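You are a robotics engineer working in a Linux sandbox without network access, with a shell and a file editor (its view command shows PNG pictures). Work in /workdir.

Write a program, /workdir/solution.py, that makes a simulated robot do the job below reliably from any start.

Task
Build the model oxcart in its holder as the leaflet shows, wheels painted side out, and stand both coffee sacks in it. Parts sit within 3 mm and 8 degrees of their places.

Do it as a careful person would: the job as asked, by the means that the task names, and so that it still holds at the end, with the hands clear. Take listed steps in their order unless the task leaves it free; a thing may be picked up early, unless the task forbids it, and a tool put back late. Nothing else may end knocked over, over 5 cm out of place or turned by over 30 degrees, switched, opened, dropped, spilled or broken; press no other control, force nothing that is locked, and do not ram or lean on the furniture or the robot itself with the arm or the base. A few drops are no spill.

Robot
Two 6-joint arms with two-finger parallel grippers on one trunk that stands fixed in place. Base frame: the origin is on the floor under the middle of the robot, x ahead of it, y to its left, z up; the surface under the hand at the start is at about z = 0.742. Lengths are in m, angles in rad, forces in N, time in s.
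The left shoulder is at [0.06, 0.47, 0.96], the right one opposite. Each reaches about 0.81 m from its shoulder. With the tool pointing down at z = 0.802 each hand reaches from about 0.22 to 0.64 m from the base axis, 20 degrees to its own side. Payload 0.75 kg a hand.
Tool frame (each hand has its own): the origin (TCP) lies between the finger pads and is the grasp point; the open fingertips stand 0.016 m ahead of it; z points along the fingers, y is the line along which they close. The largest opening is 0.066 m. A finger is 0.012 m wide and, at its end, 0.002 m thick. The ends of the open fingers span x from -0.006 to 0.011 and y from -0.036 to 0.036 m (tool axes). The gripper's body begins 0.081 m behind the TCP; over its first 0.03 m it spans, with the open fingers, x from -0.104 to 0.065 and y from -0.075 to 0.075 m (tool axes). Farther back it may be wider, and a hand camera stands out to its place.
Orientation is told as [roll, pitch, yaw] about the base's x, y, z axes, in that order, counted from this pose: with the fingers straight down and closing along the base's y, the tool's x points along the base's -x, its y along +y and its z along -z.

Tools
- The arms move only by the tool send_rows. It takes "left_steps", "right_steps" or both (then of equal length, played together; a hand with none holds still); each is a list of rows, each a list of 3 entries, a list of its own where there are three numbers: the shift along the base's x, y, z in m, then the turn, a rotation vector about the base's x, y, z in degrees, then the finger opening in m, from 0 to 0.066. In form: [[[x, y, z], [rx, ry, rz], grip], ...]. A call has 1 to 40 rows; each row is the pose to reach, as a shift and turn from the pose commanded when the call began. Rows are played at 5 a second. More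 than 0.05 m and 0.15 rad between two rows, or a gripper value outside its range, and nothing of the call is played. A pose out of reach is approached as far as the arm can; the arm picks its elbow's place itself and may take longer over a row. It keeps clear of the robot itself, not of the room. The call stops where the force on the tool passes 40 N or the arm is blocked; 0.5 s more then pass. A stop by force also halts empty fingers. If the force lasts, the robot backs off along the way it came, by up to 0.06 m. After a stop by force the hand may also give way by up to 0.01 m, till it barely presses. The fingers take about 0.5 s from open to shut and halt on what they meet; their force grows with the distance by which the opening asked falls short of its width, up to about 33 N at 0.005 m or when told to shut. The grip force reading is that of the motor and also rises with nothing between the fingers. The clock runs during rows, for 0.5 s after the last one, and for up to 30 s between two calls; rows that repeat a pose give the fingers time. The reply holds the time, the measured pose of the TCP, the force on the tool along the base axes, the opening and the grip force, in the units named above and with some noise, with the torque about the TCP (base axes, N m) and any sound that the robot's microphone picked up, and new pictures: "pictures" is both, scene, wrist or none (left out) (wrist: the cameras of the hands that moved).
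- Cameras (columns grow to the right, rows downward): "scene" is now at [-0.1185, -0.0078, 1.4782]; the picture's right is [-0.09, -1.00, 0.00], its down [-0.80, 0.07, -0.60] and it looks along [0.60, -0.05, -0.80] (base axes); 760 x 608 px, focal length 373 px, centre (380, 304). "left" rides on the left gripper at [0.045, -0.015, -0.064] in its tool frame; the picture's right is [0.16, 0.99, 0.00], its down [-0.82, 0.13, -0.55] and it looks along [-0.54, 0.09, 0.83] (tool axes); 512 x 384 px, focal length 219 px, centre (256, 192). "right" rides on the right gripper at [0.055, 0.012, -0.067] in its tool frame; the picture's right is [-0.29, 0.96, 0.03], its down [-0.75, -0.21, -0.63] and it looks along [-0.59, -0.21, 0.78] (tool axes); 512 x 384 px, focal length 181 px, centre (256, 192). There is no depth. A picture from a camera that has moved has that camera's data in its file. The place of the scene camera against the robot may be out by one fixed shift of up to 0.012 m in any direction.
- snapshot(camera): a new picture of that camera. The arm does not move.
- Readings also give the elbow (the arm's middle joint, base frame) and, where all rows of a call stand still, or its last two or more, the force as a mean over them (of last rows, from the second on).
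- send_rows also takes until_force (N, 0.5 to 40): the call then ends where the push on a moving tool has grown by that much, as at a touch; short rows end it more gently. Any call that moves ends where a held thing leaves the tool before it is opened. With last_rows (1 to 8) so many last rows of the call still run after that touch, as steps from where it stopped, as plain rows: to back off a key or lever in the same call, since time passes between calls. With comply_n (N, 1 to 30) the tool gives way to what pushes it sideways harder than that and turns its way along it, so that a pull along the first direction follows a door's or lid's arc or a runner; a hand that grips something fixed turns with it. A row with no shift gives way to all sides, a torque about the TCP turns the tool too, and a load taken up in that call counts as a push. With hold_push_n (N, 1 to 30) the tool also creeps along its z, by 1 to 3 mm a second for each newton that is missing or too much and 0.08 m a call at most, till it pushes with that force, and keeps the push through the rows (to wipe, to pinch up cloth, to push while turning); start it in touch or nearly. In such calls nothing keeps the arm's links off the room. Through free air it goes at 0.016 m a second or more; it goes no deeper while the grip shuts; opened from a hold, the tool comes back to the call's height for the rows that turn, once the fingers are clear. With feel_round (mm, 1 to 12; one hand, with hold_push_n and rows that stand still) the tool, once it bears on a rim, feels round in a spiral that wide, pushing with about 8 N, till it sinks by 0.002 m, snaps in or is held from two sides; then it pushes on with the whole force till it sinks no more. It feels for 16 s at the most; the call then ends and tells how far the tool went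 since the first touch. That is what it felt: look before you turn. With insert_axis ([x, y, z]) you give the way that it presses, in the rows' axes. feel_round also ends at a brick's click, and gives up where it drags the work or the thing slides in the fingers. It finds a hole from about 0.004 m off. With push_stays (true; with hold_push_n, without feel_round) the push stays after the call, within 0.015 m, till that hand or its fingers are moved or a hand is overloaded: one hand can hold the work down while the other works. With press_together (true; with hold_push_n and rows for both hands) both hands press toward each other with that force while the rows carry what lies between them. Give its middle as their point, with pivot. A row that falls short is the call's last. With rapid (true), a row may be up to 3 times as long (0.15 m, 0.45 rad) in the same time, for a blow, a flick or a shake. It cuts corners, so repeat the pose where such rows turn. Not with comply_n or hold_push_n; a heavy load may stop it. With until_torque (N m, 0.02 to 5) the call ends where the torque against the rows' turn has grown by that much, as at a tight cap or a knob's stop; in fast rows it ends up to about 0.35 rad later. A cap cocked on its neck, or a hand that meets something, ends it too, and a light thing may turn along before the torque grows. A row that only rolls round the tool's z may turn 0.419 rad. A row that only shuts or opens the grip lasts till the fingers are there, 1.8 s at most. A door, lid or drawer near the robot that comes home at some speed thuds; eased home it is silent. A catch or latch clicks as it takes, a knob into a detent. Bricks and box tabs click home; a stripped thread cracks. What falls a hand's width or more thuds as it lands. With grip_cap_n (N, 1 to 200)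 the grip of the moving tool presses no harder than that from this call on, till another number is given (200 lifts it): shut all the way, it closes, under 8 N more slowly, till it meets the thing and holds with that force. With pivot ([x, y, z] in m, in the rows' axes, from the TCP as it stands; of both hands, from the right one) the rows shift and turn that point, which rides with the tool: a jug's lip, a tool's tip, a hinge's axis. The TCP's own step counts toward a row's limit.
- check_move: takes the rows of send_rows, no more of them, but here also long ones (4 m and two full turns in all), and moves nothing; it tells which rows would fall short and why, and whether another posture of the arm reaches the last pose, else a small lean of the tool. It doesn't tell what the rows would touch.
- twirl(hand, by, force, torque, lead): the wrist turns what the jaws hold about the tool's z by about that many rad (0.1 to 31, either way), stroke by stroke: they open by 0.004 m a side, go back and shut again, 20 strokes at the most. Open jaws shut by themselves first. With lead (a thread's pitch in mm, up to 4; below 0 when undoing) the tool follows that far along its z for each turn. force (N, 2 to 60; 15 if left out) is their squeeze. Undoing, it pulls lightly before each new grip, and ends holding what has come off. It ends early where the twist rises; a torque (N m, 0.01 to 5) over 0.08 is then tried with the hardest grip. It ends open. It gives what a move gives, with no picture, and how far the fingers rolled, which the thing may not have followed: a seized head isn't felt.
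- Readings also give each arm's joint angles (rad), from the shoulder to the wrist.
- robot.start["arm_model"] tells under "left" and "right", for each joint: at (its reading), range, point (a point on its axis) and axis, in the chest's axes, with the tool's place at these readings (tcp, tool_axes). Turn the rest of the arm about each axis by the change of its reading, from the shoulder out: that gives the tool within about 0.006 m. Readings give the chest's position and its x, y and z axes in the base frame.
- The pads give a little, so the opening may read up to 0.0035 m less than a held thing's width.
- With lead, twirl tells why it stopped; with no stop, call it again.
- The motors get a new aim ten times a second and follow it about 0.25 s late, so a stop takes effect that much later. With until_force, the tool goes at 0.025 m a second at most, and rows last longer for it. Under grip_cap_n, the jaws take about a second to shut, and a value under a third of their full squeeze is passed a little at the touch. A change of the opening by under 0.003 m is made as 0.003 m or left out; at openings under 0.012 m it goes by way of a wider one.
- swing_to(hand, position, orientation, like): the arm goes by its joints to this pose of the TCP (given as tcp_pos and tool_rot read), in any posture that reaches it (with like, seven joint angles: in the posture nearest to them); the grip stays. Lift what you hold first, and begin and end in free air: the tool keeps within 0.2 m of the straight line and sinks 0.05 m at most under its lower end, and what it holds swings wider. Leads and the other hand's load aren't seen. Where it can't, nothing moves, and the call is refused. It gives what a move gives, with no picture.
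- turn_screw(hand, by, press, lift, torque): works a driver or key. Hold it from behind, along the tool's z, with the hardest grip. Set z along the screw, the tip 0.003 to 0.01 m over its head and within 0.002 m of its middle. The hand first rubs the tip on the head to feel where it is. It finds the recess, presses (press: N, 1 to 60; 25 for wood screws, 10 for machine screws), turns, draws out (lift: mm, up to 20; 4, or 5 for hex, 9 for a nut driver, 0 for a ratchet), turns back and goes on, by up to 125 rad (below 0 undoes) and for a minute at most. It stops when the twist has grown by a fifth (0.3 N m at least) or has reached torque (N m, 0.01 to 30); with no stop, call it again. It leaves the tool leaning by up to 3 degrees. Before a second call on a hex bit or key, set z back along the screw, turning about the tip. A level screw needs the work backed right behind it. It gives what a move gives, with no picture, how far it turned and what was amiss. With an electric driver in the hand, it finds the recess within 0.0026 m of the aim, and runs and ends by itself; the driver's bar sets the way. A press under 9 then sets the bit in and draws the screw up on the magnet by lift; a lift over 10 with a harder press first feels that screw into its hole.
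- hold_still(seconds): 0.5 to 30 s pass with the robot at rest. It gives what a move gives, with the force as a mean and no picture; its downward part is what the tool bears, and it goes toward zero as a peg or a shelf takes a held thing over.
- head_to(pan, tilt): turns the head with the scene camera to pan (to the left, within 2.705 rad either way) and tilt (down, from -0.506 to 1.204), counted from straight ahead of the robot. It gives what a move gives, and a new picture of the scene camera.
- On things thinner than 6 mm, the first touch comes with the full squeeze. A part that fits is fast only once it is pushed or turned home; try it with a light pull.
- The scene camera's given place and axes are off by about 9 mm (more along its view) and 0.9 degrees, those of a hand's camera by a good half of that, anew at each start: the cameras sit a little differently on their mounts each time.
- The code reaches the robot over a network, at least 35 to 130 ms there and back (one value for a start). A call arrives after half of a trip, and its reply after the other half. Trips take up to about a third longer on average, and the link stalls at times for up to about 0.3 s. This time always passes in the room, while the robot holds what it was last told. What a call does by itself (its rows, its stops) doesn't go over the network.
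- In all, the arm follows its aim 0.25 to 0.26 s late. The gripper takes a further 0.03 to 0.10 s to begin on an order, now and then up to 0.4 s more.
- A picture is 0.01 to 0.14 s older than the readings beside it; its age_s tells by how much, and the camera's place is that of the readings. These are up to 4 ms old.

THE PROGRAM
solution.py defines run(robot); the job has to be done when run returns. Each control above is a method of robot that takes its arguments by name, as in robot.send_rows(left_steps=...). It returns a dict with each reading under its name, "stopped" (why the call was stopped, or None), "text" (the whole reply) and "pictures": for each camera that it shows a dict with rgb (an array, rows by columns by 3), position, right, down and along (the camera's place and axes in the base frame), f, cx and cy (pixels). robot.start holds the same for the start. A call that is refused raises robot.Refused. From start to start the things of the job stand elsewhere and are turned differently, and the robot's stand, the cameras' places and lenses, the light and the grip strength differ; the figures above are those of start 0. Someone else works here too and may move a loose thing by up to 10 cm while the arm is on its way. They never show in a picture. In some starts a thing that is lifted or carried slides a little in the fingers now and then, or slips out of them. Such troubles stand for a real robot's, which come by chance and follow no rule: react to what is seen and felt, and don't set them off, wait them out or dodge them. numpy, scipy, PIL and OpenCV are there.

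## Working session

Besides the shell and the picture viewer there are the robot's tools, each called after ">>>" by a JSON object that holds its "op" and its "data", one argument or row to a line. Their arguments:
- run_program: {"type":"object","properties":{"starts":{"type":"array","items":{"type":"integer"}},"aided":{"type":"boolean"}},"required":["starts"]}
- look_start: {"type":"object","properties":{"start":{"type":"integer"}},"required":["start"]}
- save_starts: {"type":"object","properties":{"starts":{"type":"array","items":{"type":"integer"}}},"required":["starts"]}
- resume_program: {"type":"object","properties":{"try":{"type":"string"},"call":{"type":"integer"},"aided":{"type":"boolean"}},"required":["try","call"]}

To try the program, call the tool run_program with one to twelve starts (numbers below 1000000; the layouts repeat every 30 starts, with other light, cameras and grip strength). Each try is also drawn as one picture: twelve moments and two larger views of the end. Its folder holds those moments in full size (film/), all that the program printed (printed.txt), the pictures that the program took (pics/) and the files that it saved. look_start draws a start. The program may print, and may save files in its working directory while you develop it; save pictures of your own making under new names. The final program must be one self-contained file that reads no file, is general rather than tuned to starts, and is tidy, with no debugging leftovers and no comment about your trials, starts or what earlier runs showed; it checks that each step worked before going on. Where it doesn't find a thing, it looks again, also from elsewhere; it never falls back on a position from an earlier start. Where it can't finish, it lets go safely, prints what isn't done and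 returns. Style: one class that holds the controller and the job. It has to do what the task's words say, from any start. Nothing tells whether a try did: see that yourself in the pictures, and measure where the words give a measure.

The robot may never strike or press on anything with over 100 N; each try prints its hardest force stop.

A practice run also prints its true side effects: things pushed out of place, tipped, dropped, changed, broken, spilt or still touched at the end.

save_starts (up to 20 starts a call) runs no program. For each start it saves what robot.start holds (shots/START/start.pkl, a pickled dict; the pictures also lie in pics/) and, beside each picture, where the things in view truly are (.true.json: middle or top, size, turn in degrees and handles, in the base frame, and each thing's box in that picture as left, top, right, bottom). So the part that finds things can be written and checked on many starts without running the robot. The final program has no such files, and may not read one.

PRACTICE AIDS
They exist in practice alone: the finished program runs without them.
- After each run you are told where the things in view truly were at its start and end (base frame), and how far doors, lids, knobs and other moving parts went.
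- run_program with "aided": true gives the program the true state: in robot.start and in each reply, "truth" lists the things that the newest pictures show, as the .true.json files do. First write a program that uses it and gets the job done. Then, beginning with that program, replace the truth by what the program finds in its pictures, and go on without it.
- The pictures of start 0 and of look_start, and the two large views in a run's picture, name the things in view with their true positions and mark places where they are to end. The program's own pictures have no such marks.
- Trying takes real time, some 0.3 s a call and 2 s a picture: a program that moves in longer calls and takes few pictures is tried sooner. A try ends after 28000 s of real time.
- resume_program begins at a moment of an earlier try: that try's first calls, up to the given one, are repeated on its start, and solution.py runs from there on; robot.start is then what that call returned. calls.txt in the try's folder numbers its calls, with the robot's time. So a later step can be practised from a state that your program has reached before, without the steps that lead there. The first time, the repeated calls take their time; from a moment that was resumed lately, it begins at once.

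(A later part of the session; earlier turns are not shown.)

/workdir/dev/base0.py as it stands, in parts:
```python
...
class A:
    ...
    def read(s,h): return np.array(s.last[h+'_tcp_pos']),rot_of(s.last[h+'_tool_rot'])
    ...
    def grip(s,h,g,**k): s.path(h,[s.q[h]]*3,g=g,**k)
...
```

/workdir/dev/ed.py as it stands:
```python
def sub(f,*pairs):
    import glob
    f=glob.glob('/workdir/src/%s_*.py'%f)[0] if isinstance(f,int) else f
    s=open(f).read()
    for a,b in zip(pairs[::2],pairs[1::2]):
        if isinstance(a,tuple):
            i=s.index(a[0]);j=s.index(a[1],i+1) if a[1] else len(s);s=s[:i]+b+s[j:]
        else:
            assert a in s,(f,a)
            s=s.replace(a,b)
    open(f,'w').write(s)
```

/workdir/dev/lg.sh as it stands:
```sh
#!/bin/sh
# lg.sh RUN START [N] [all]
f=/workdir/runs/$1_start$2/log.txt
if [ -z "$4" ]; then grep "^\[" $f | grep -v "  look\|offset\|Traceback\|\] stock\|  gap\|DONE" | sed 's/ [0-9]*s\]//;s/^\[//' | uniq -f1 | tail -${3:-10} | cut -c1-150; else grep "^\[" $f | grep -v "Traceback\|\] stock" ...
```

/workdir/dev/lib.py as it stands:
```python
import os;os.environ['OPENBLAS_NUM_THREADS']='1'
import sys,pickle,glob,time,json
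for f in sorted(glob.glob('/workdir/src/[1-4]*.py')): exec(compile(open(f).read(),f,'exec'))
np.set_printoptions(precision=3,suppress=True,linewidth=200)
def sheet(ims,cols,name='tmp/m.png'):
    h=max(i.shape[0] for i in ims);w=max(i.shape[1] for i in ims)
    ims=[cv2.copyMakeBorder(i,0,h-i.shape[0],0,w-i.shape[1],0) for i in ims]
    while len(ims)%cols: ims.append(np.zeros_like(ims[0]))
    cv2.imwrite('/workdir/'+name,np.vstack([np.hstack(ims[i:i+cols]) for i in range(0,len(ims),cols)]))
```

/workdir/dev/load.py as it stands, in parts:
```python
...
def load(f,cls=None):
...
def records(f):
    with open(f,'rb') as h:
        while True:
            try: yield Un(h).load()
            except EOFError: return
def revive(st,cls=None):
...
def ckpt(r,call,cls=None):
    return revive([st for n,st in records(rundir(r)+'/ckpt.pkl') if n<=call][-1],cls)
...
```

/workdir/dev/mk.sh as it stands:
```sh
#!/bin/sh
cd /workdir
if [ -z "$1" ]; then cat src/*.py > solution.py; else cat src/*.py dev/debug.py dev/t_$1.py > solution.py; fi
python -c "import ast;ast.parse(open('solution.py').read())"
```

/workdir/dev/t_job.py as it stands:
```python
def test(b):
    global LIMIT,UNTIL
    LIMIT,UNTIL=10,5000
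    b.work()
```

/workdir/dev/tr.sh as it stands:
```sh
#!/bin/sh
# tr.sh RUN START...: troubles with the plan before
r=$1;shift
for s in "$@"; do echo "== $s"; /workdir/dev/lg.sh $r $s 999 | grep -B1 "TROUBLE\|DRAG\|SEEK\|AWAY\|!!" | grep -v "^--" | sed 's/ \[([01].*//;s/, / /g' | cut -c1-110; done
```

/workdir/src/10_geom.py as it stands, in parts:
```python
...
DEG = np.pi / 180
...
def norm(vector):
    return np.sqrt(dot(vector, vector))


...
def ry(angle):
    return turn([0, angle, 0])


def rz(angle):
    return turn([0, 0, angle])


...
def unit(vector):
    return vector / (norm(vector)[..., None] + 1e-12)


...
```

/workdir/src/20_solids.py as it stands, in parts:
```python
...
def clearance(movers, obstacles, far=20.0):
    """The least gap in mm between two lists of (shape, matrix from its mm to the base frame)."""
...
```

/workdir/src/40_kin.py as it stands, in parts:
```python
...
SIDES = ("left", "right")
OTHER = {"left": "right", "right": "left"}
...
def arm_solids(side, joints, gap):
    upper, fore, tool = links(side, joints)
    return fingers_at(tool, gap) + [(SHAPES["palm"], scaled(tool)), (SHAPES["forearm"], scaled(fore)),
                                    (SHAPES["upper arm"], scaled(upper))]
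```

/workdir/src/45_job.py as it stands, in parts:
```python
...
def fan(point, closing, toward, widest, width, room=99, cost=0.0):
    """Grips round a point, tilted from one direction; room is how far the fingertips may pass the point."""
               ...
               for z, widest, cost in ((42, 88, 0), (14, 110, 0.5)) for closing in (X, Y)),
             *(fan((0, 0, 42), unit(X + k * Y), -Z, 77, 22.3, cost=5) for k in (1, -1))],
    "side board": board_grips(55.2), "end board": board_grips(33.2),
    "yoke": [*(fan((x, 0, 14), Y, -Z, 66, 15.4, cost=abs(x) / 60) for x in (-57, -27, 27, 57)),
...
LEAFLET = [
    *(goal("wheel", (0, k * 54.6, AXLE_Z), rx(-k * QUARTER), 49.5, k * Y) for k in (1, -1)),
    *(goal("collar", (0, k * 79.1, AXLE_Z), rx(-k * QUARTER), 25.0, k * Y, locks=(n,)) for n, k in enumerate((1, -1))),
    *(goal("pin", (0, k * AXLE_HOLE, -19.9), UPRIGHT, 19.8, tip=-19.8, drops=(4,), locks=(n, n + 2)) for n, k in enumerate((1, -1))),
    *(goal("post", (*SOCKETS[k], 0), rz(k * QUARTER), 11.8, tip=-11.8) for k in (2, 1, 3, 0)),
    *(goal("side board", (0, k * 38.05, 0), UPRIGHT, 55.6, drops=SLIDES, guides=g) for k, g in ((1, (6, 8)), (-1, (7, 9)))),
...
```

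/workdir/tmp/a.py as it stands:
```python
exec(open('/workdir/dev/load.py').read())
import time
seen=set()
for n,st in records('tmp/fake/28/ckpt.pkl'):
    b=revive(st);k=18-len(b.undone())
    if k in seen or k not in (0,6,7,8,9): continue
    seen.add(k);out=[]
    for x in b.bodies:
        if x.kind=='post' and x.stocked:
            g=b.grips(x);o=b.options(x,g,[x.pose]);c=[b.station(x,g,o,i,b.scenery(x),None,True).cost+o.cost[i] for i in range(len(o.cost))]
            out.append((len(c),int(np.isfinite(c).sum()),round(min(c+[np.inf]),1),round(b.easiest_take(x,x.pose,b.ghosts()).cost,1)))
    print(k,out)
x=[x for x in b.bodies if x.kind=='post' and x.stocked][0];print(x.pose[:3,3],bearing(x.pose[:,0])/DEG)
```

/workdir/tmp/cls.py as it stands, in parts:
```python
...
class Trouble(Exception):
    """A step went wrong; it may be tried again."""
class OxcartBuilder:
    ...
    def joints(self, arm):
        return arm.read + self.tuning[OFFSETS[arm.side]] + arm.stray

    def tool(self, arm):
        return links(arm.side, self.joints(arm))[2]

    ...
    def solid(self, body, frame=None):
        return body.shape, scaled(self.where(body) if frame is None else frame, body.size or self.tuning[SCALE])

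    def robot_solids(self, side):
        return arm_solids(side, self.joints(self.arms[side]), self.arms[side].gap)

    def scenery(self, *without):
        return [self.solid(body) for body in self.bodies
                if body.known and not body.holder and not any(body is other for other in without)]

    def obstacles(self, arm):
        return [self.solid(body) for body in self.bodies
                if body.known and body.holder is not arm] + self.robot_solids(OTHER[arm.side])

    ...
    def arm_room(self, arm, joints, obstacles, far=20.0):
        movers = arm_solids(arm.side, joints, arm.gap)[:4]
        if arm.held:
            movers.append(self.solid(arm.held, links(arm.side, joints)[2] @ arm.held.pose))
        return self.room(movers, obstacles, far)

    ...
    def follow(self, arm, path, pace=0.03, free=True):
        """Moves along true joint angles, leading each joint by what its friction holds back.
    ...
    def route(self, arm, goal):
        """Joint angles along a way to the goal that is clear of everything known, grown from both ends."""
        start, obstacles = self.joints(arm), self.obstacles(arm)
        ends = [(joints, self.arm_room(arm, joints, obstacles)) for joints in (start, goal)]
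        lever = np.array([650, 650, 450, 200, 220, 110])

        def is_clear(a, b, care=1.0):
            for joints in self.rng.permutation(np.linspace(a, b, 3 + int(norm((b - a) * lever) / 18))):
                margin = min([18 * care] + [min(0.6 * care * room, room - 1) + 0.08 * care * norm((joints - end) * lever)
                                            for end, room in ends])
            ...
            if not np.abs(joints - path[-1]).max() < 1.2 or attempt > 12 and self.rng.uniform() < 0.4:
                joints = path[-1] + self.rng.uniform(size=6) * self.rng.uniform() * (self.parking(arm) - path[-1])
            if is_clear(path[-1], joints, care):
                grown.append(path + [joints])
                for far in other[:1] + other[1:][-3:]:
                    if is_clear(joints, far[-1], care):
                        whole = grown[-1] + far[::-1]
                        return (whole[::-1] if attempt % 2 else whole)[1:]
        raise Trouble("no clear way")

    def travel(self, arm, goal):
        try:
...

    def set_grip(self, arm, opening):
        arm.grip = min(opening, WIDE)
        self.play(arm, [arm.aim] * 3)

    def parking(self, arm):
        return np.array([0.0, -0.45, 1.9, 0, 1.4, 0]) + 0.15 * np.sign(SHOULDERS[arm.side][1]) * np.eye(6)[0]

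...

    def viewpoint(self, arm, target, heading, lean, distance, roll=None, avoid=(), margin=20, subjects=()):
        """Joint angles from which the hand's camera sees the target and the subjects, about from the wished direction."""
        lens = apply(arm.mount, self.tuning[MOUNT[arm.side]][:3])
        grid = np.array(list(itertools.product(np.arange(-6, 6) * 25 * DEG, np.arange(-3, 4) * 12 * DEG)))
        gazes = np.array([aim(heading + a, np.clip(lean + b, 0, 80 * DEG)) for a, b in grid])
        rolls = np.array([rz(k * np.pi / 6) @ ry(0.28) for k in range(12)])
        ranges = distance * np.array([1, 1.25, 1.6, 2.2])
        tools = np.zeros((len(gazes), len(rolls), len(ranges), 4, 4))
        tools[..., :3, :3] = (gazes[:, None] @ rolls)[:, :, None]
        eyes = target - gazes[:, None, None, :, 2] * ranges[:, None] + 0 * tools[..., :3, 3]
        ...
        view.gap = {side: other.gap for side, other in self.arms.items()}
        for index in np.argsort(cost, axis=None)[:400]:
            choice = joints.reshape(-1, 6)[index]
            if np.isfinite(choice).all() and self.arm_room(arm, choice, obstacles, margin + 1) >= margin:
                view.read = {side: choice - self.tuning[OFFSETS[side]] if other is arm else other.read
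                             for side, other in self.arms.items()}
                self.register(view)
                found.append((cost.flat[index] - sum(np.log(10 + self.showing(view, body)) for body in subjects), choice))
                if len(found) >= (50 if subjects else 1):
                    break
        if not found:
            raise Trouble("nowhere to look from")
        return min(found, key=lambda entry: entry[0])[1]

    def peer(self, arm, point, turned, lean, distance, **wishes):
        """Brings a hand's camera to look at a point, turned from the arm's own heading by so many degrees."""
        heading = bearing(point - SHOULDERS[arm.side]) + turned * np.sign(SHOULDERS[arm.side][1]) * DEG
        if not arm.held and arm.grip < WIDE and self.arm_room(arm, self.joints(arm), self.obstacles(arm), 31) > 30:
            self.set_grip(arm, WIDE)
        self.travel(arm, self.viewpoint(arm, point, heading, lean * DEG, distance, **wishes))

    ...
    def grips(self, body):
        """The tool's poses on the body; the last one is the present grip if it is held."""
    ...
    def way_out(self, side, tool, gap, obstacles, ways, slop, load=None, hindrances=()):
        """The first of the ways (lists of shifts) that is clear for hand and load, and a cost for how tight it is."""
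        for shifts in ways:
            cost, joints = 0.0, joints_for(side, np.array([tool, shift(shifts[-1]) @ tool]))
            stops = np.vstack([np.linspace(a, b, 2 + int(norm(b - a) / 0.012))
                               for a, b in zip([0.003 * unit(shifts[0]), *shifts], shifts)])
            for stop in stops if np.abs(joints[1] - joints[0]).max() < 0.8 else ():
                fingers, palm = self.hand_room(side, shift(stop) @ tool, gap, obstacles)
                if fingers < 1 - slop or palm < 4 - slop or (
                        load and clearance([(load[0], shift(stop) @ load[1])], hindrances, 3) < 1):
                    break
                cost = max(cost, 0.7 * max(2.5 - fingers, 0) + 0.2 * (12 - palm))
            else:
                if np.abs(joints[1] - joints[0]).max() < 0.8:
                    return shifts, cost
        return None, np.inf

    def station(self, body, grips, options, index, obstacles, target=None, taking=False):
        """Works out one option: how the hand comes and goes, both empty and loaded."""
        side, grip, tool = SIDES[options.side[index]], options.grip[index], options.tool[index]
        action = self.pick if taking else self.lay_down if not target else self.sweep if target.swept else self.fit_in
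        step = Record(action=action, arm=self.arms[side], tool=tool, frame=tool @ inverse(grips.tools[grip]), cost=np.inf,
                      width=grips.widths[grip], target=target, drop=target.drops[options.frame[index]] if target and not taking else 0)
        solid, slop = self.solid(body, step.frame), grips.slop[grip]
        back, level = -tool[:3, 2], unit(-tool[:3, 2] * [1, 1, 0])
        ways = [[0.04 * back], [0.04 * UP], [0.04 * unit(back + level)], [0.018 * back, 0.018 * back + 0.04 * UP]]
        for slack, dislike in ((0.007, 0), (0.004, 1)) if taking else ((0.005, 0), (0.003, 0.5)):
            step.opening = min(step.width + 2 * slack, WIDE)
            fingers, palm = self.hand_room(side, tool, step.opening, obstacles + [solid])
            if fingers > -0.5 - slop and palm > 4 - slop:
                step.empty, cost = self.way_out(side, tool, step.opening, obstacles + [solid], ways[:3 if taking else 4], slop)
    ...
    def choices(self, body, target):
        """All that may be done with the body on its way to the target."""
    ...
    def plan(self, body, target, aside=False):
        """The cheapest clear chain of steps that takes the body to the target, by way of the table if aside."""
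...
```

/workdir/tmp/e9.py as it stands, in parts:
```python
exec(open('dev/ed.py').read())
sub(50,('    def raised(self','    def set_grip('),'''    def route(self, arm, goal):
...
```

```bash
cd /workdir && cat > tmp/e.py <<'E'
exec(open('dev/ed.py').read())
sub(45,'''             *(fan((0, 0, 42), unit(X + k * Y), -Z, 77, 22.3, cost=5) for k in (1, -1))],''',
'''             *(fan((0, 0, 42), rz((k + skew) * DEG) @ X, -Z, 88, width, cost=cost) for k in (0, 90)
               for skew, width, cost in ((45, 22.3, 5), (10, 18.3, 6), (-10, 18.3, 6), (20, 20.2, 9), (-20, 20.2, 9)))],''')
E
python tmp/e.py; python tmp/a.py; python dev/fake.py 28 | cut -c1-300;  grep -h "PLAN.* post  p" tmp/fake/28/log.txt | cut -c1-120
```

```text
0 [(112, 111, 0.1, 0.1), (65, 48, 0.5, 0.7), (24, 9, 9.3, 12.9), (8, 0, inf, inf)]
6 [(112, 111, 0.1, 0.1), (65, 48, 0.5, 0.7), (24, 6, 9.4, 10.6), (8, 0, inf, inf)]
7 [(65, 63, 0.5, 0.5), (24, 6, 9.4, 10.6), (8, 0, inf, inf)]
8 [(24, 15, 5.3, 6.3), (8, 0, inf, inf)]
9 [(8, 2, 17.9, 19.3)]
[0.68 0.03 0.77] -158.01168484110516
28 []: co~ co~ wh (drag)wh co co pi pi po po po*** FAILED po*** FAILED too many troubles251 699 153
[163 426s] PLAN 6 post  pL66>fL66 [634.0, 169.3, 773.7]
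[182 485s] PLAN 7 post  pL-55>hR-70>hL77>hR66>fR55 [662.5, 73.2, 773.3]
[195 521s] PLAN 7 post  pR35>fR-55 [400.3, 137.8, 757.7]
[214 579s] PLAN 8 post  pL55!14>fL55 [677.0, 25.7, 773.9]
```

```bash
cd /workdir && grep -h "PLAN.* post\|TROUB" tmp/fake/28/log.txt | cut -c1-100 | head -12; cat > tmp/a.py <<'E'
exec(open('/workdir/dev/load.py').read())
import time,collections
st=[st for n,st in records('tmp/fake/28/ckpt.pkl') if n==251][0]
b=revive(st);x=[x for x in b.bodies if x.kind=='post' and x.stocked][0];t=LEAFLET[9]
c=b.choices(x,t);o=c.fit;print(len(c.grips.tools),len(o.cost))
cs=np.array([b.station(x,c.grips,o,i,b.scenery(x),t).cost+o.cost[i] for i in range(len(o.cost))])
print([(SIDES[o.side[i]][0],int(o.grip[i]),round(cs[i],1)) for i in np.argsort(cs)[:12]],np.isfinite(cs).sum())
N=collections.Counter();s0,m0=b.station,b.meeting
def s(*a):
    r=s0(*a);N[r.action.__name__,np.isfinite(r.cost)]+=1;return r
def m(*a):
    r=m0(*a);N['meet',np.isfinite(r.cost)]+=1;return r
b.station,b.meeting=s,m;t0=time.time()
try: b.plan(x,t)
except Trouble as e: print(e)
print(N,time.time()-t0)
E
python tmp/a.py
```

```text
[163 426s] PLAN 6 post  pL66>fL66 [634.0, 169.3, 773.7]
[171 455s] PLAN 6 post  fL66 [634.0, 169.3, 808.6]
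[182 485s] PLAN 7 post  pL-55>hR-70>hL77>hR66>fR55 [662.5, 73.2, 773.3]
[189 505s] PLAN 7 post  lL40>pR35>fR-55 [662.5, 73.2, 808.3]
[195 521s] PLAN 7 post  pR35>fR-55 [400.3, 137.8, 757.7]
[202 543s] PLAN 7 post  fR-55 [400.3, 137.8, 792.7]
[214 579s] PLAN 8 post  pL55!14>fL55 [677.0, 25.7, 773.9]
[222 606s] PLAN 8 post  fL55 [676.9, 25.8, 808.6]
[227 631s] TROUBLE no clear way
[228 632s] PLAN 8 post  fL55 [459.8, -11.1, 859.6]
[231 642s] TROUBLE no clear way
[232 643s] PLAN 8 post  fL55 [459.8, -11.1, 859.6]Traceback (most recent call last):
  File "/workdir/tmp/a.py", line 3, in <module>
    st=[st for n,st in records('tmp/fake/28/ckpt.pkl') if n==251][0]
       ~~~~~~~~~~~~~~~~~~~~~~~~~~~~~~~~~~~~~~~~~~~~~~~~~~~~~~~~~~^^^
IndexError: list index out of range
```

```bash
cd /workdir && cat > tmp/a.py <<'E'
exec(open('/workdir/dev/load.py').read())
st=[st for n,st in records('tmp/fake/28/ckpt.pkl') if n==228][0]
b=revive(st)
for s,a in b.arms.items():
    q=b.joints(a);print(s,q,b.tool(a)[:3,3],a.gap,b.arm_room(a,q,b.obstacles(a)))
    for i,m in enumerate(arm_solids(s,q,a.gap)): print('  ',i,[(x.kind,round(c)) for x in b.bodies if x.known and x.holder is not a and (c:=clearance([m],[b.solid(x)],30))<30],[(j,round(c)) for j,o in enumerate(b.robot_solids(OTHER[s])) if (c:=clearance([m],[o],40))<40])
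E
python tmp/a.py; awk '$1>=222 && $1<=232' tmp/fake/28/moves.txt | cut -c1-70
```

```text
left [-1.16  1.03  0.7   0.97  1.41  1.5 ] [ 0.45 -0.01  0.91] 0.019033940892824883 14.364716970087564
   0 [] []
   1 [] []
   2 [] []
   3 [] []
   4 [('base plate', -26)] []
right [-0.15 -0.45  1.9   0.    1.4  -0.  ] [ 0.34 -0.51  1.1 ] 0.066 20.0
   0 [] []
   1 [] []
   2 [] []
   3 [] []
   4 [('base plate', -18)] []
222 l pos 0.008 False go [0.0, 0.0, 35.0] err [-0.1, 0.1, -0.2] q [-0.
224 l pos go [-220.4, -50.0, 51.1] err [0.0, -0.0, 0.0] q [0.0, -0.0, 
226 r - go [121.4, 410.1, -212.0] err [-0.0, -0.0, -0.0] q [0.0, 0.1, 
227 r - go [-121.3, -410.1, 211.9] err [-0.0, 0.0, 0.1] q [-0.0, -0.3,
229 l pos go [-0.0, 0.0, -0.0] err [0.0, -0.0, 0.0] q [0.0, -0.0, -0.0
230 r - go [121.4, 410.1, -212.0] err [-0.0, -0.0, -0.0] q [0.0, 0.1, 
231 r - go [-121.3, -410.1, 211.9] err [-0.0, 0.0, 0.1] q [-0.0, -0.3,
```

```bash
cd /workdir && cat > tmp/e.py <<'E'
exec(open('dev/ed.py').read())
sub(45,('''             *(fan((0, 0, 42), rz((k + skew)''','''    "side board": board_grips'''),
'''             *(fan((0, 0, 42), unit(X + k * Y), -Z, 77, 22.3, cost=5) for k in (1, -1)),
             *(fan((0, 0, 42), rz(skew * DEG) @ Y, rz(skew * DEG) @ ry(66 * DEG) @ -Z, 22, 19.3, cost=8)
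               for side in range(0, 360, 90) for skew in (side - 15, side + 15))],
''')
sub(50,('''        raise Trouble("no clear way")

    def travel(''','    def set_grip('),'''        return None

    def travel(self, arm, *goals):
        """Goes to the first of the goals to which there is a way, if need be by way of the parking place."""
        for goal in (*goals, None, *goals):
            route = self.route(arm, self.parking(arm) if goal is None else goal)
            if route:
                fading = np.exp(-norm(route[-1] - self.joints(arm)))
                arm.stray, arm.bias = arm.stray * fading, arm.bias * fading
                self.follow(arm, route)
                if goal is not None:
                    return
        raise Trouble("no clear way")

''','clear of everything known, grown from both ends."""','clear of everything known, grown from both ends, if one is found."""')
sub(60,'def viewpoint(','def viewpoints(','''sees the target and the subjects, about from the wished direction."""''','''sees the target and the subjects about as wished, the best first."""',
'if len(found) >= (50 if subjects else 1):','if len(found) >= (50 if subjects else 11):',
'return min(found, key=lambda entry: entry[0])[1]','return [choice for _, choice in sorted(found, key=lambda entry: entry[0])[::10]]',
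'self.travel(arm, self.viewpoint(arm','self.travel(arm, *self.viewpoints(arm')
E
python tmp/e.py; grep -n "self.route(\|viewpoint(" src/*.py | cut -c1-80; python dev/fake.py 28 | cut -c1-300;  grep -h "PLAN.* post  p" tmp/fake/28/log.txt | cut -c1-120
```

```text
src/50_class.py:204:            route = self.route(arm, goal)
src/50_class.py:206:            self.follow(arm, self.route(arm, self.parking(ar
src/50_class.py:207:            route = self.route(arm, goal)
src/60_see.py:128:    def viewpoint(self, arm, target, heading, lean, distance, 
src/60_see.py:171:        self.travel(arm, self.viewpoint(arm, point, heading, l
28 []: co~ co~ wh (drag)wh co co pi pi po po po*** FAILED po*** FAILED too many troubles251 699 157
[163 426s] PLAN 6 post  pL66>fL66 [634.0, 169.3, 773.7]
[182 485s] PLAN 7 post  pL-55>hR-70>hL77>hR66>fR55 [662.5, 73.2, 773.3]
[195 521s] PLAN 7 post  pR35>fR-55 [400.3, 137.8, 757.7]
[214 579s] PLAN 8 post  pL55!14>fL55 [677.0, 25.7, 773.9]  File "/workdir/tmp/e.py", line 24
    sub(60,'def viewpoint(','def viewpoints(','''sees the target and the subjects, about from the wished direction."""''','''sees the target and the subjects about as wished, the best first."""',
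                                                                                                                          ^
SyntaxError: unterminated triple-quoted string literal (detected at line 27)
```

```bash
cd /workdir && cat > tmp/e.py <<'E'
exec(open('dev/ed.py').read())
sub(45,("             *(fan((0, 0, 42), rz((k + skew)",'    "side board": board_grips'),
'''             *(fan((0, 0, 42), unit(X + k * Y), -Z, 77, 22.3, cost=5) for k in (1, -1)),
             *(fan((0, 0, 42), rz(skew * DEG) @ Y, rz(skew * DEG) @ ry(66 * DEG) @ -Z, 22, 19.3, cost=8)
               for side in range(0, 360, 90) for skew in (side - 15, side + 15))],
''')
sub(50,('        raise Trouble("no clear way")','    def set_grip('),'''        return None

    def travel(self, arm, *goals):
        """Goes to the first of the goals to which there is a way, if need be by way of the parking place."""
        for goal in (*goals, None, *goals):
            route = self.route(arm, self.parking(arm) if goal is None else goal)
            if route:
                fading = np.exp(-norm(route[-1] - self.joints(arm)))
                arm.stray, arm.bias = arm.stray * fading, arm.bias * fading
                self.follow(arm, route)
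                if goal is not None:
                    return
        raise Trouble("no clear way")

''',"grown from both ends.","grown from both ends, if one is found.")
sub(60,"def viewpoint(","def viewpoints(","the subjects, about from the wished direction.","the subjects about as wished, the best first.",
"if len(found) >= (50 if subjects else 1):","if len(found) >= (50 if subjects else 11):",
"return min(found, key=lambda entry: entry[0])[1]","return [choice for _, choice in sorted(found, key=lambda entry: entry[0])[::10]]",
"self.travel(arm, self.viewpoint(arm","self.travel(arm, *self.viewpoints(arm")
E
python tmp/e.py && python dev/fake.py 28 | cut -c1-300;  grep -h "PLAN.* post  p" tmp/fake/28/log.txt | cut -c1-120
```

```text
28 []: co~ co~ wh (drag)wh co co pi pi po po po po si si en en yo pi sa sa 443 1248 78
[163 426s] PLAN 6 post  pL66>fL66 [634.0, 169.3, 773.7]
[182 485s] PLAN 7 post  pL55!3>hR-52>hL95>hR64>fR55 [662.5, 73.2, 773.3]
[196 518s] PLAN 7 post  pR35>fR-55 [400.3, 137.9, 757.6]
[215 577s] PLAN 8 post  pL55>hR65>fR55 [648.8, 121.5, 773.4]
[246 667s] PLAN 9 post  pL-66!13>hR50>fR77 [677.0, 25.7, 773.9]
```

```bash
cd /workdir && sed -i 's/LIMIT,UNTIL=10,5000/LIMIT,UNTIL=14,6000/' dev/t_job.py && dev/mk.sh job && rm -rf src_bak5 && cp -r src src_bak5 && df -h . | tail -1
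```

```text
/dev/vda        252G  8.0G   74G  10% /
```

>>> {"op": "run_program", "data": {
  "starts": [61,62,53,58,99,46,42,45],
  "aided": true
}}

```text
start 61: the program ran to its end; ended at 2367 s after 1167 calls; force stops 0; side effects: none; picture: runs/025_start61/film.png
truly, at the start (base frame, m): painted wheel middle [0.323, 0.119, 0.744], turned -103.0 degrees; axle collar middle [0.479, 0.205, 0.737], turned -127.0 degrees; painted wheel middle [0.364, -0.226, 0.744], turned -99.0 degrees; axle collar middle [0.575, -0.009, 0.737], turned -146.0 degrees; grooved post middle [0.458, 0.396, 0.782], turned 101.0 degrees; grooved post middle [0.467, 0.351, 0.782], turned 101.0 degrees; grooved post middle [0.476, 0.305, 0.782], turned 5.0 degrees; grooved post middle [0.485, 0.259, 0.782], turned 101.0 degrees; linchpin middle [0.265, 0.431, 0.738], turned 158.0 degrees; linchpin middle [0.322, 0.285, 0.738], turned 135.0 degrees; side board middle [0.488, -0.09, 0.767], turned 8.0 degrees; side board middle [0.498, -0.164, 0.767], turned 8.0 degrees; end board middle [0.493, -0.127, 0.767], turned -172.0 degrees; end board middle [0.503, -0.201, 0.767], turned -172.0 degrees; ox yoke middle [0.583, 0.276, 0.743], turned -104.0 degrees; little coffee sack middle [0.321, -0.338, 0.766], turned 97.0 degrees
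truly, at the end (base frame, m): painted wheel middle [0.455, 0.096, 0.787], turned -174.0 degrees; painted wheel middle [0.468, -0.027, 0.787], turned 6.0 degrees; grooved post middle [0.514, 0.075, 0.837], turned -174.0 degrees; grooved post middle [0.521, 0.005, 0.837], turned 95.0 degrees; grooved post middle [0.403, 0.064, 0.837], turned -82.0 degrees; grooved post middle [0.41, -0.006, 0.837], turned 5.0 degrees; side board middle [0.459, 0.07, 0.838], turned 6.0 degrees; side board middle [0.466, -0.001, 0.838], turned 6.0 degrees; end board middle [0.518, 0.04, 0.838], turned -84.0 degrees; end board middle [0.407, 0.029, 0.838], turned -84.0 degrees; ox yoke middle [0.294, 0.017, 0.803], turned 97.0 degrees; little coffee sack middle [0.439, 0.032, 0.845], turned -3.0 degrees; little coffee sack middle [0.486, 0.038, 0.845], turned 161.0 degrees; post block middle [0.444, 0.324, 0.745], turned -79.0 degrees
(sweep)yo yo~ co~ wh (drag)wh co co pi pi po po po po si si en en yo pi sa sa* The oxcart is built.
calls 1167 clock 2367 real 2518 wait 1673 cpu 406

start 62: the program ran to its end; ended at 3354 s after 1475 calls; force stops 0; side effects: none; picture: runs/025_start62/film.png
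truly, at the start (base frame, m): painted wheel middle [0.367, 0.311, 0.752], turned 91.0 degrees; axle collar middle [0.359, 0.169, 0.744], turned -78.0 degrees; painted wheel middle [0.335, -0.013, 0.752], turned 77.0 degrees; axle collar middle [0.335, -0.214, 0.744], turned -130.0 degrees; grooved post middle [0.595, 0.384, 0.793], turned 69.0 degrees; grooved post middle [0.577, 0.336, 0.793], turned 69.0 degrees; grooved post middle [0.558, 0.289, 0.793], turned 69.0 degrees; grooved post middle [0.54, 0.241, 0.793], turned -27.0 degrees; linchpin middle [0.29, 0.121, 0.746], turned 136.0 degrees; linchpin middle [0.613, 0.131, 0.746], turned -30.0 degrees; side board middle [0.505, -0.115, 0.777], turned -173.0 degrees; side board middle [0.515, -0.196, 0.777], turned -173.0 degrees; end board middle [0.51, -0.155, 0.777], turned -173.0 degrees; end board middle [0.52, -0.236, 0.777], turned -173.0 degrees; ox yoke middle [0.42, 0.477, 0.751], turned -89.0 degrees; little coffee sack middle [0.292, -0.147, 0.776], turned 120.0 degrees
truly, at the end (base frame, m): painted wheel middle [0.512, 0.154, 0.8], turned 177.0 degrees; painted wheel middle [0.504, 0.019, 0.8], turned 176.0 degrees; axle collar middle [0.503, 0.001, 0.8], turned 177.0 degrees; grooved post middle [0.449, 0.129, 0.854], turned -93.0 degrees; grooved post middle [0.444, 0.051, 0.854], turned -3.0 degrees; grooved post middle [0.572, 0.122, 0.854], turned 179.0 degrees; grooved post middle [0.567, 0.044, 0.854], turned 87.0 degrees; linchpin middle [0.323, 0.097, 0.819], turned 84.0 degrees; linchpin middle [0.514, 0.183, 0.803], turned 36.0 degrees; side board middle [0.51, 0.125, 0.856], turned -4.0 degrees; side board middle [0.506, 0.047, 0.856], turned 177.0 degrees; end board middle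 [0.447, 0.09, 0.856], turned -94.0 degrees; end board middle [0.569, 0.083, 0.856], turned -94.0 degrees; ox yoke middle [0.323, 0.098, 0.817], turned -93.0 degrees; little coffee sack middle [0.537, 0.085, 0.863], turned 125.0 degrees; little coffee sack middle [0.482, 0.088, 0.863], turned -153.0 degrees
(sweep)yo* yo~ pi~* pi~ wh wh co co pi pi po po po po si si en en yo pi*** FAILED pi*** FAILED pi*** FAILED pi* sa sa The oxcart is built.
calls 1475 clock 3354 real 3106 wait 2156 cpu 494

start 53: the program ran to its end; ended at 634 s after 218 calls; force stops 0; side effects: none; picture: runs/025_start53/film.png
truly, at the start (base frame, m): painted wheel middle [0.366, 0.249, 0.754], turned -50.0 degrees; axle collar middle [0.303, 0.136, 0.747], turned -94.0 degrees; painted wheel middle [0.447, -0.042, 0.754], turned -37.0 degrees; axle collar middle [0.618, 0.035, 0.747], turned -161.0 degrees; grooved post middle [0.715, 0.338, 0.794], turned 59.0 degrees; grooved post middle [0.689, 0.296, 0.794], turned 59.0 degrees; grooved post middle [0.663, 0.254, 0.794], turned -116.0 degrees; grooved post middle [0.638, 0.212, 0.794], turned 59.0 degrees; linchpin middle [0.464, 0.106, 0.756], turned -171.0 degrees; linchpin middle [0.328, 0.084, 0.749], turned 7.0 degrees; linchpin middle [0.61, -0.001, 0.749], turned -121.0 degrees; side board middle [0.567, -0.15, 0.779], turned 24.0 degrees; side board middle [0.598, -0.223, 0.779], turned 24.0 degrees; end board middle [0.583, -0.186, 0.779], turned -156.0 degrees; end board middle [0.614, -0.259, 0.779], turned -156.0 degrees; ox yoke middle [0.332, 0.402, 0.753], turned -173.0 degrees
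truly, at the end (base frame, m): painted wheel middle [0.366, 0.249, 0.754], turned -50.0 degrees; axle collar middle [0.303, 0.136, 0.747], turned -94.0 degrees; painted wheel middle [0.447, -0.042, 0.754], turned -37.0 degrees; axle collar middle [0.323, -0.049, 0.747], turned -83.0 degrees; grooved post middle [0.715, 0.338, 0.794], turned 59.0 degrees; grooved post middle [0.689, 0.296, 0.794], turned 59.0 degrees; grooved post middle [0.663, 0.254, 0.794], turned -116.0 degrees; grooved post middle [0.638, 0.212, 0.794], turned 59.0 degrees; linchpin middle [0.491, 0.316, 0.748], turned 141.0 degrees; linchpin middle [0.353, -0.134, 0.748], turned -140.0 degrees; side board middle [0.567, -0.15, 0.779], turned 24.0 degrees; side board middle [0.598, -0.223, 0.779], turned 24.0 degrees; end board middle [0.583, -0.186, 0.779], turned -156.0 degrees; end board middle [0.614, -0.259, 0.779], turned -156.0 degrees; ox yoke middle [0.454, 0.371, 0.753], turned -160.0 degrees; little coffee sack middle [0.347, -0.362, 0.778], turned 129.0 degrees
(sweep)yo yo~ co~ pi~ pi~ (sweep)(drag)yo*** FAILED (sweep)(drag)yo*** FAILED (sweep)yo*** FAILED pi~************ FAILED (sweep)Not done: wheel, wheel, collar, collar, pin, pin, post, post, post, post, side board, side board, end board, end board, yoke, pin, sack, sack
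too many troubles
calls 218 clock 634 real 3512 wait 367 cpu 2415

start 58: the program ran to its end; ended at 3804 s after 1626 calls; force stops 0; side effects: cart board block tipped; picture: runs/025_start58/film.png
truly, at the start (base frame, m): painted wheel middle [0.394, 0.136, 0.761], turned -6.0 degrees; axle collar middle [0.318, -0.086, 0.753], turned -84.0 degrees; painted wheel middle [0.311, -0.303, 0.761], turned 10.0 degrees; axle collar middle [0.615, -0.145, 0.753], turned -13.0 degrees; grooved post middle [0.626, 0.179, 0.801], turned 107.0 degrees; grooved post middle [0.641, 0.132, 0.801], turned 107.0 degrees; grooved post middle [0.656, 0.084, 0.801], turned 107.0 degrees; grooved post middle [0.671, 0.037, 0.801], turned -157.0 degrees; linchpin middle [0.458, 0.245, 0.755], turned -100.0 degrees; side board middle [0.468, -0.192, 0.785], turned 26.0 degrees; side board middle [0.503, -0.263, 0.785], turned 26.0 degrees; end board middle [0.486, -0.227, 0.785], turned -154.0 degrees; end board middle [0.521, -0.299, 0.785], turned -154.0 degrees; ox yoke middle [0.316, 0.317, 0.76], turned 89.0 degrees; little coffee sack middle [0.419, -0.551, 0.784], turned 7.0 degrees; little coffee sack middle [0.606, -0.46, 0.784], turned 114.0 degrees
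truly, at the end (base frame, m): painted wheel middle [0.516, 0.024, 0.807], turned 179.0 degrees; axle collar middle [0.512, -0.124, 0.807], turned -2.0 degrees; painted wheel middle [0.512, -0.108, 0.807], turned -2.0 degrees; axle collar middle [0.516, 0.041, 0.807], turned 178.0 degrees; grooved post middle [0.418, -0.08, 0.79], turned -170.0 degrees; grooved post middle [0.574, -0.004, 0.86], turned 178.0 degrees; grooved post middle [0.575, -0.085, 0.861], turned 88.0 degrees; grooved post middle [0.455, -0.002, 0.86], turned -92.0 degrees; linchpin middle [0.517, 0.052, 0.811], turned 16.0 degrees; linchpin middle [0.511, -0.136, 0.811], turned 88.0 degrees; side board middle [0.506, -0.079, 0.852], turned -180.0 degrees; side board middle [0.515, -0.003, 0.862], turned -1.0 degrees; end board middle [0.329, -0.38, 0.782], turned 109.0 degrees; end board middle [0.368, 0.159, 0.782], turned -179.0 degrees; ox yoke middle [0.316, 0.317, 0.76], turned 89.0 degrees; little coffee sack middle [0.419, -0.551, 0.784], turned 7.0 degrees
co~ (away)(drag)co~*** FAILED co~*** FAILED wh (drag)wh co co pi pi po po po* po** si si en* FAILED (away)po*** FAILED Not done: post, end board, end board, yoke, pin, sack, sack
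too many troubles
calls 1626 clock 3804 real 3961 wait 2637 cpu 832

start 99: the program ran to its end; ended at 2963 s after 1399 calls; force stops 0; side effects: none; picture: runs/025_start99/film.png
truly, at the start (base frame, m): painted wheel middle [0.345, 0.182, 0.744], turned -170.0 degrees; axle collar middle [0.314, 0.054, 0.737], turned 134.0 degrees; painted wheel middle [0.388, -0.255, 0.744], turned 42.0 degrees; axle collar middle [0.655, -0.138, 0.737], turned 112.0 degrees; grooved post middle [0.558, 0.328, 0.786], turned 135.0 degrees; grooved post middle [0.594, 0.292, 0.786], turned 135.0 degrees; grooved post middle [0.631, 0.255, 0.786], turned 135.0 degrees; grooved post middle [0.667, 0.219, 0.786], turned 135.0 degrees; linchpin middle [0.464, 0.191, 0.738], turned -145.0 degrees; linchpin middle [0.402, 0.027, 0.738], turned 37.0 degrees; linchpin middle [0.475, 0.035, 0.738], turned 169.0 degrees; side board middle [0.521, -0.276, 0.77], turned 19.0 degrees; side board middle [0.548, -0.354, 0.77], turned -161.0 degrees; end board middle [0.535, -0.315, 0.77], turned -161.0 degrees; end board middle [0.562, -0.393, 0.77], turned -161.0 degrees; ox yoke middle [0.383, 0.35, 0.743], turned 41.0 degrees
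truly, at the end (base frame, m): painted wheel middle [0.545, 0.012, 0.792], turned 7.0 degrees; axle collar middle [0.559, -0.142, 0.792], turned 5.0 degrees; painted wheel middle [0.557, -0.124, 0.792], turned -175.0 degrees; axle collar middle [0.543, 0.03, 0.792], turned 5.0 degrees; grooved post middle [0.486, -0.023, 0.847], turned -81.0 degrees; grooved post middle [0.493, -0.101, 0.847], turned 3.0 degrees; grooved post middle [0.609, -0.012, 0.847], turned -175.0 degrees; grooved post middle [0.617, -0.09, 0.847], turned 96.0 degrees; linchpin middle [0.543, 0.041, 0.796], turned 20.0 degrees; linchpin middle [0.56, -0.154, 0.796], turned 171.0 degrees; linchpin middle [0.364, -0.074, 0.811], turned 29.0 degrees; side board middle [0.556, -0.096, 0.849], turned -174.0 degrees; side board middle [0.548, -0.017, 0.849], turned 5.0 degrees; end board middle [0.612, -0.051, 0.849], turned 95.0 degrees; end board middle [0.49, -0.063, 0.849], turned -85.0 degrees; ox yoke middle [0.364, -0.074, 0.809], turned 95.0 degrees
co~ pi~ wh wh co* co* FAILED (press)co pi pi po po po* po si* FAILED si si en en yo pi* FAILED pi* FAILED pi sa sa The oxcart is built.
calls 1399 clock 2963 real 2905 wait 2047 cpu 412

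start 46: the program ran to its end; ended at 2001 s after 1041 calls; force stops 0; side effects: none; picture: runs/025_start46/film.png
truly, at the start (base frame, m): painted wheel middle [0.311, 0.121, 0.746], turned 141.0 degrees; axle collar middle [0.335, -0.063, 0.739], turned -136.0 degrees; painted wheel middle [0.3, -0.32, 0.746], turned 180.0 degrees; axle collar middle [0.209, -0.356, 0.739], turned 53.0 degrees; grooved post middle [0.617, 0.17, 0.785], turned 88.0 degrees; grooved post middle [0.615, 0.123, 0.785], turned 88.0 degrees; grooved post middle [0.614, 0.075, 0.785], turned 88.0 degrees; grooved post middle [0.612, 0.028, 0.785], turned 88.0 degrees; linchpin middle [0.615, -0.137, 0.74], turned 38.0 degrees; linchpin middle [0.425, 0.038, 0.74], turned -150.0 degrees; linchpin middle [0.241, -0.181, 0.74], turned 123.0 degrees; side board middle [0.459, -0.263, 0.769], turned 3.0 degrees; side board middle [0.463, -0.339, 0.769], turned 3.0 degrees; end board middle [0.461, -0.301, 0.769], turned -177.0 degrees; end board middle [0.464, -0.377, 0.769], turned -177.0 degrees; ox yoke middle [0.399, 0.216, 0.745], turned -179.0 degrees
truly, at the end (base frame, m): painted wheel middle [0.473, -0.073, 0.79], turned -7.0 degrees; axle collar middle [0.475, -0.057, 0.79], turned -7.0 degrees; painted wheel middle [0.458, -0.198, 0.79], turned -7.0 degrees; axle collar middle [0.456, -0.214, 0.79], turned -5.0 degrees; grooved post middle [0.527, -0.107, 0.841], turned 173.0 degrees; grooved post middle [0.518, -0.179, 0.841], turned 82.0 degrees; grooved post middle [0.405, -0.165, 0.841], turned -7.0 degrees; grooved post middle [0.413, -0.093, 0.841], turned -94.0 degrees; linchpin middle [0.455, -0.225, 0.794], turned -148.0 degrees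; side board middle [0.47, -0.1, 0.842], turned -7.0 degrees; side board middle [0.462, -0.172, 0.842], turned 173.0 degrees; end board middle [0.41, -0.129, 0.842], turned 83.0 degrees; end board middle [0.522, -0.143, 0.843], turned 84.0 degrees; ox yoke middle [0.294, -0.115, 0.806], turned -97.0 degrees; little coffee sack middle [0.442, -0.133, 0.849], turned -57.0 degrees; little coffee sack middle [0.49, -0.139, 0.849], turned 29.0 degrees
co~ pi~ wh (drag)wh co co pi pi po po po po si si en en yo pi* sa sa The oxcart is built.
calls 1041 clock 2001 real 2347 wait 1525 cpu 352

start 42: the program ran to its end; ended at 2111 s after 1076 calls; force stops 0; side effects: none; picture: runs/025_start42/film.png
truly, at the start (base frame, m): painted wheel middle [0.357, 0.267, 0.759], turned 72.0 degrees; axle collar middle [0.336, 0.388, 0.752], turned -166.0 degrees; painted wheel middle [0.329, -0.131, 0.759], turned -130.0 degrees; axle collar middle [0.287, 0.172, 0.752], turned -135.0 degrees; grooved post middle [0.539, 0.527, 0.799], turned 88.0 degrees; grooved post middle [0.538, 0.478, 0.799], turned -2.0 degrees; grooved post middle [0.536, 0.43, 0.799], turned 88.0 degrees; grooved post middle [0.534, 0.381, 0.799], turned 88.0 degrees; linchpin middle [0.616, 0.158, 0.754], turned 111.0 degrees; linchpin middle [0.521, 0.262, 0.754], turned -62.0 degrees; linchpin middle [0.685, 0.147, 0.754], turned -61.0 degrees; side board middle [0.521, -0.088, 0.783], turned 4.0 degrees; side board middle [0.526, -0.166, 0.783], turned 4.0 degrees; end board middle [0.524, -0.127, 0.783], turned -176.0 degrees; end board middle [0.529, -0.205, 0.783], turned -176.0 degrees; ox yoke middle [0.293, 0.517, 0.759], turned 69.0 degrees
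truly, at the end (base frame, m): painted wheel middle [0.505, 0.173, 0.805], turned 1.0 degrees; painted wheel middle [0.509, 0.044, 0.805], turned 1.0 degrees; axle collar middle [0.509, 0.028, 0.805], turned 1.0 degrees; grooved post middle [0.565, 0.147, 0.856], turned -178.0 degrees; grooved post middle [0.566, 0.073, 0.856], turned 90.0 degrees; grooved post middle [0.448, 0.144, 0.856], turned -89.0 degrees; grooved post middle [0.449, 0.07, 0.856], turned 1.0 degrees; linchpin middle [0.509, 0.017, 0.808], turned 170.0 degrees; linchpin middle [0.33, 0.104, 0.823], turned -80.0 degrees; side board middle [0.505, 0.145, 0.858], turned -179.0 degrees; side board middle [0.509, 0.072, 0.858], turned -178.0 degrees; end board middle [0.566, 0.111, 0.858], turned -89.0 degrees; end board middle [0.448, 0.107, 0.858], turned -89.0 degrees; ox yoke middle [0.33, 0.104, 0.821], turned 91.0 degrees; little coffee sack middle [0.481, 0.108, 0.865], turned 134.0 degrees; little coffee sack middle [0.532, 0.109, 0.865], turned 38.0 degrees
pi~* pi~ wh wh co co pi pi po po po po si si en en yo pi sa sa The oxcart is built.
calls 1076 clock 2111 real 2425 wait 1590 cpu 361

start 45: the program ran to its end; ended at 2136 s after 1039 calls; force stops 0; side effects: none; picture: runs/025_start45/film.png
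truly, at the start (base frame, m): painted wheel middle [0.355, 0.253, 0.756], turned -83.0 degrees; axle collar middle [0.35, 0.431, 0.749], turned 4.0 degrees; painted wheel middle [0.316, -0.122, 0.756], turned -84.0 degrees; axle collar middle [0.41, 0.04, 0.756], turned 41.0 degrees; grooved post middle [0.564, 0.359, 0.795], turned 99.0 degrees; grooved post middle [0.571, 0.312, 0.795], turned 100.0 degrees; grooved post middle [0.579, 0.265, 0.795], turned 99.0 degrees; grooved post middle [0.586, 0.218, 0.795], turned 99.0 degrees; linchpin middle [0.623, -0.091, 0.75], turned -33.0 degrees; linchpin middle [0.298, 0.099, 0.75], turned -66.0 degrees; linchpin middle [0.416, 0.133, 0.75], turned 5.0 degrees; side board middle [0.505, -0.116, 0.779], turned 15.0 degrees; side board middle [0.525, -0.19, 0.779], turned 15.0 degrees; end board middle [0.515, -0.153, 0.779], turned -165.0 degrees; end board middle [0.535, -0.227, 0.779], turned -165.0 degrees; ox yoke middle [0.296, 0.357, 0.755], turned -6.0 degrees
truly, at the end (base frame, m): painted wheel middle [0.49, 0.085, 0.8], turned -177.0 degrees; axle collar middle [0.498, -0.058, 0.8], turned 3.0 degrees; painted wheel middle [0.497, -0.042, 0.8], turned 3.0 degrees; grooved post middle [0.549, 0.061, 0.851], turned -177.0 degrees; grooved post middle [0.434, 0.055, 0.851], turned -83.0 degrees; grooved post middle [0.553, -0.011, 0.851], turned 94.0 degrees; grooved post middle [0.438, -0.018, 0.851], turned -1.0 degrees; linchpin middle [0.498, -0.068, 0.804], turned 139.0 degrees; linchpin middle [0.488, 0.112, 0.804], turned 18.0 degrees; side board middle [0.492, 0.058, 0.853], turned 3.0 degrees; side board middle [0.496, -0.015, 0.853], turned 4.0 degrees; end board middle [0.551, 0.025, 0.853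], turned -87.0 degrees; end board middle [0.437, 0.019, 0.853], turned -87.0 degrees; ox yoke middle [0.32, 0.012, 0.816], turned 95.0 degrees; little coffee sack middle [0.468, 0.02, 0.86], turned 43.0 degrees; little coffee sack middle [0.518, 0.023, 0.86], turned 144.0 degrees
co~ pi~ pi~ pi~ wh (drag)wh co co pi pi po po po po si si en en yo pi sa sa The oxcart is built.
calls 1039 clock 2136 real 2402 wait 1499 cpu 410
```

```bash
cd /workdir && dev/tr.sh 025 61 62 99 46 42 | cut -c1-100
```

```text
== 61
122 SEEK sack True ([321.5 -332.7 733.8] [-0.0 0.0 1.0])
122 DRAG sweep collar [571.8 -6.6 732.3] [-8.9 117.0 -0.0]
141 PLAN 14 yoke aside lL22>pL0>fL0 [562.2 65.0 819.6]
162 SEEK collar True ([552.5 101.0 732.9] [0.0 0.0 1.0])
223 PLAN 1 wheel  pR22>fR-69 [361.0 -223.8 731.8]
223 DRAG rack dR-48 [492.5 -142.8 732.7] [7.2 -27.0 0.0]
252 SEEK rack True ([499.2 -162.8 733.0] [0.0 -0.0 1.0])
1026 PLAN 17 sack  fR22 [319.5 -338.2 765.8]
1068 TROUBLE the sack isn't in its place
== 62
121 SEEK pin False True
121 DRAG sweep pin [613.4 128.9 742.9] [-16.3 65.7 -0.0]
121 PLAN -1 yoke  pL44>sL-46 [423.0 478.8 736.7]
124 TROUBLE the yoke isn't where it was
131 SEEK yoke True ([351.8 488.9 737.9] [0.0 0.0 1.0])
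151 PLAN 14 yoke aside lL44>pL0>fL0 [603.4 153.8 836.5]
165 SEEK pin True ([588.4 150.7 743.6] [0.1 -1.0 0.0])
936 PLAN 14 yoke  fL2 [456.1 425.1 769.8]
1013 SEEK pin False True
1013 TROUBLE the pin is lost
1069 SEEK pin False True
1069 TROUBLE the pin is lost
1123 SEEK pin True ([718.6 275.1 743.0] [1.0 0.1 -0.0])
1141 PLAN 15 pin  pL22>fL-68 [426.3 408.8 744.0]
1146 TROUBLE the pin lies the other way round
1147 FAILED pin
1154 SEEK pin True ([428.9 393.7 740.9] [0.0 1.0 0.2])
1167 PLAN 15 pin  pL9>fL-68 [428.9 393.7 740.9]
1173 TROUBLE the pin lies the other way round
1174 PLAN 15 pin  pL35>fL-68 [428.5 406.0 746.2]
1179 TROUBLE the pin lies the other way round
1180 PLAN 15 pin  pL8>fL-68 [428.4 392.3 743.0]
1185 TROUBLE the pin lies the other way round
1186 FAILED pin
1193 SEEK pin True ([429.1 406.1 743.1] [-0.1 -1.0 -0.1])
1206 PLAN 15 pin  pL27>fL-68 [429.1 406.1 743.1]
1212 TROUBLE the pin lies the other way round
1213 PLAN 15 pin  pL16>fL-68 [427.8 392.4 741.9]
1218 TROUBLE the pin lies the other way round
1219 PLAN 15 pin  pL28>fL-68 [429.9 406.3 744.7]
1224 TROUBLE the pin lies the other way round
1225 FAILED pin
1232 SEEK pin True ([429.1 392.7 740.8] [0.0 1.0 0.2])
1245 PLAN 15 pin  pL13>fL-68 [429.1 392.7 740.8]
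1251 TROUBLE the pin lies the other way round
== 99
187 PLAN 2 collar  pL22>fL-69 [376.9 79.5 733.8]
192 TROUBLE the collar isn't where it was
207 SEEK collar True ([403.4 155.1 732.1] [-0.0 -0.0 1.0])
278 PLAN 3 collar  fR-53 [320.2 55.3 764.1]
316 TROUBLE the collar isn't in its place
316 FAILED collar
330 SEEK collar True ([562.5 -142.6 791.7] [0.1 -1.0 0.0])
679 PLAN 8 post  fL25 [558.6 322.8 795.5]
686 TROUBLE out of reach
789 PLAN 10 side board  fR25 [553.1 -355.0 774.7]
797 TROUBLE out of reach
1120 PLAN 15 pin  fL-72 [425.3 306.8 772.1]
1156 TROUBLE the pin isn't in its place
1156 FAILED pin
1170 SEEK pin True ([366.9 -77.3 813.4] [0.0 -0.0 1.0])
1198 PLAN 15 pin  fR1 [366.7 -77.9 850.8]
1204 TROUBLE the pin doesn't show in the hand
== 46
147 PLAN 1 wheel  pR11>fR-79 [305.5 -317.2 735.2]
147 DRAG rack dR40 [466.7 -318.4 735.7] [-0.0 -28.0 0.0]
168 SEEK rack True ([462.5 -333.1 736.1] [-0.0 0.0 1.0])
836 PLAN 15 pin  pR-0>lR0>pL22>fL-68 [249.5 -176.8 741.3]
840 TROUBLE the pin isn't where it was
856 SEEK pin True ([250.9 -101.4 740.8] [0.9 0.4 -0.0])
== 42
67 PLAN 4 pin aside pL0>lL0>pL22>fL-68d4 [523.0 258.0 754.9]
70 TROUBLE the pin isn't where it was
77 SEEK pin True ([443.9 209.1 755.0] [-0.9 -0.5 0.0])
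```

```bash
cd /workdir && dev/lg.sh 025 62 1141 1186 | cut -c1-130 | head -16; python dev/sl.py 025_62 45 1146 1173 1179 1185; cat dev/sl.py; grep -n "def looked" -A8 dev/load.py
```

```text
1141 PLAN 15 pin  pL22>fL-68 [426.3 408.8 744.0]
1144 look pin 0.86/0.48 lP84:0.9 lC0:0.0 d [1.9 -2.6 -0.1 -0.0 -0.0 -1.6] w [1.9 -2.6 -0.1]
1146 look pin 0.86/0.46 lP84:0.9 lC0:0.0 lP89:0.8 lC0:0.0 d [-0.8 0.0 -0.3 0.1 -0.0 0.1] w [-0.8 0.0 -0.3]
1146 TROUBLE the pin lies the other way round
1147 FAILED pin
1154 look pin 0.79/0.45 lP48:0.7 lC145:0.5 lP50:0.9 lC82:0.6 lP51:0.8 lC114:0.5 d [2.1 1.6 -2.0 12.7 -0.5 0.5] w [2.1 1.6 -2.0]
1154 SEEK pin True ([428.9 393.7 740.9] [0.0 1.0 0.2]) [(0.66 57) (0.49 65) (0.48 46) (0.35 74) (0.28 49) (0.29 72) (0.35 81) (0.3
1154 REVIEW
1167 offset [0.5 0.4 0.7]
1167 offset [0.5 0.4 0.7]
1167 look yoke 0.74/0.35 lY264:0.8 lC168:0.7 rY338:0.7 rC236:0.6 lY377:0.8 lC245:0.6 d [0.5 0.6 0.1 -0.2 -0.0 -0.2] w [0.5 0.6 0.1
1167 offset [0.6 0.4 1.0]
1167 PLAN 15 pin  pL9>fL-68 [428.9 393.7 740.9]
1171 look pin 0.71/0.38 lP77:0.7 lC0:0.0 d [-0.6 -0.2 0.6 0.3 -0.0 0.5] w [-0.6 -0.2 0.6]
1173 look pin 0.67/0.37 lP77:0.7 lC0:0.0 lP85:0.6 lC0:0.0 d [-0.2 -0.5 0.4 0.4 0.0 0.0] w [-0.2 -0.5 0.4]
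1173 TROUBLE the pin lies the other way round
# sl.py RUN_START half call...
exec(open('/workdir/dev/load.py').read())
show_looks(sys.argv[1],list(map(int,sys.argv[3:])),abs(float(sys.argv[2])),plain=float(sys.argv[2])<0)
76:def looked(r,call,cls=None):
77-    for n,st,body,views,doubt,guides in records(rundir(r)+'/looks.pkl'):
78-        if n>=call: break
79-    b=revive(st,cls);return b,body,fatten(b,r,views),doubt,guides
80-def topview(b,k=0.9,extra=()):
81-    im=np.full((int(700*k),int(1000*k),3),255,np.uint8)
82-    P=lambda p:np.int32(np.c_[(0.5-p[:,1])*1e3*k,(0.8-p[:,0])*1e3*k])
83-    for sh,m in sorted(b.scenery(),key=lambda s:s[0] is SHAPES['cart']):
84-        for pts,paint in sh.solids:
```

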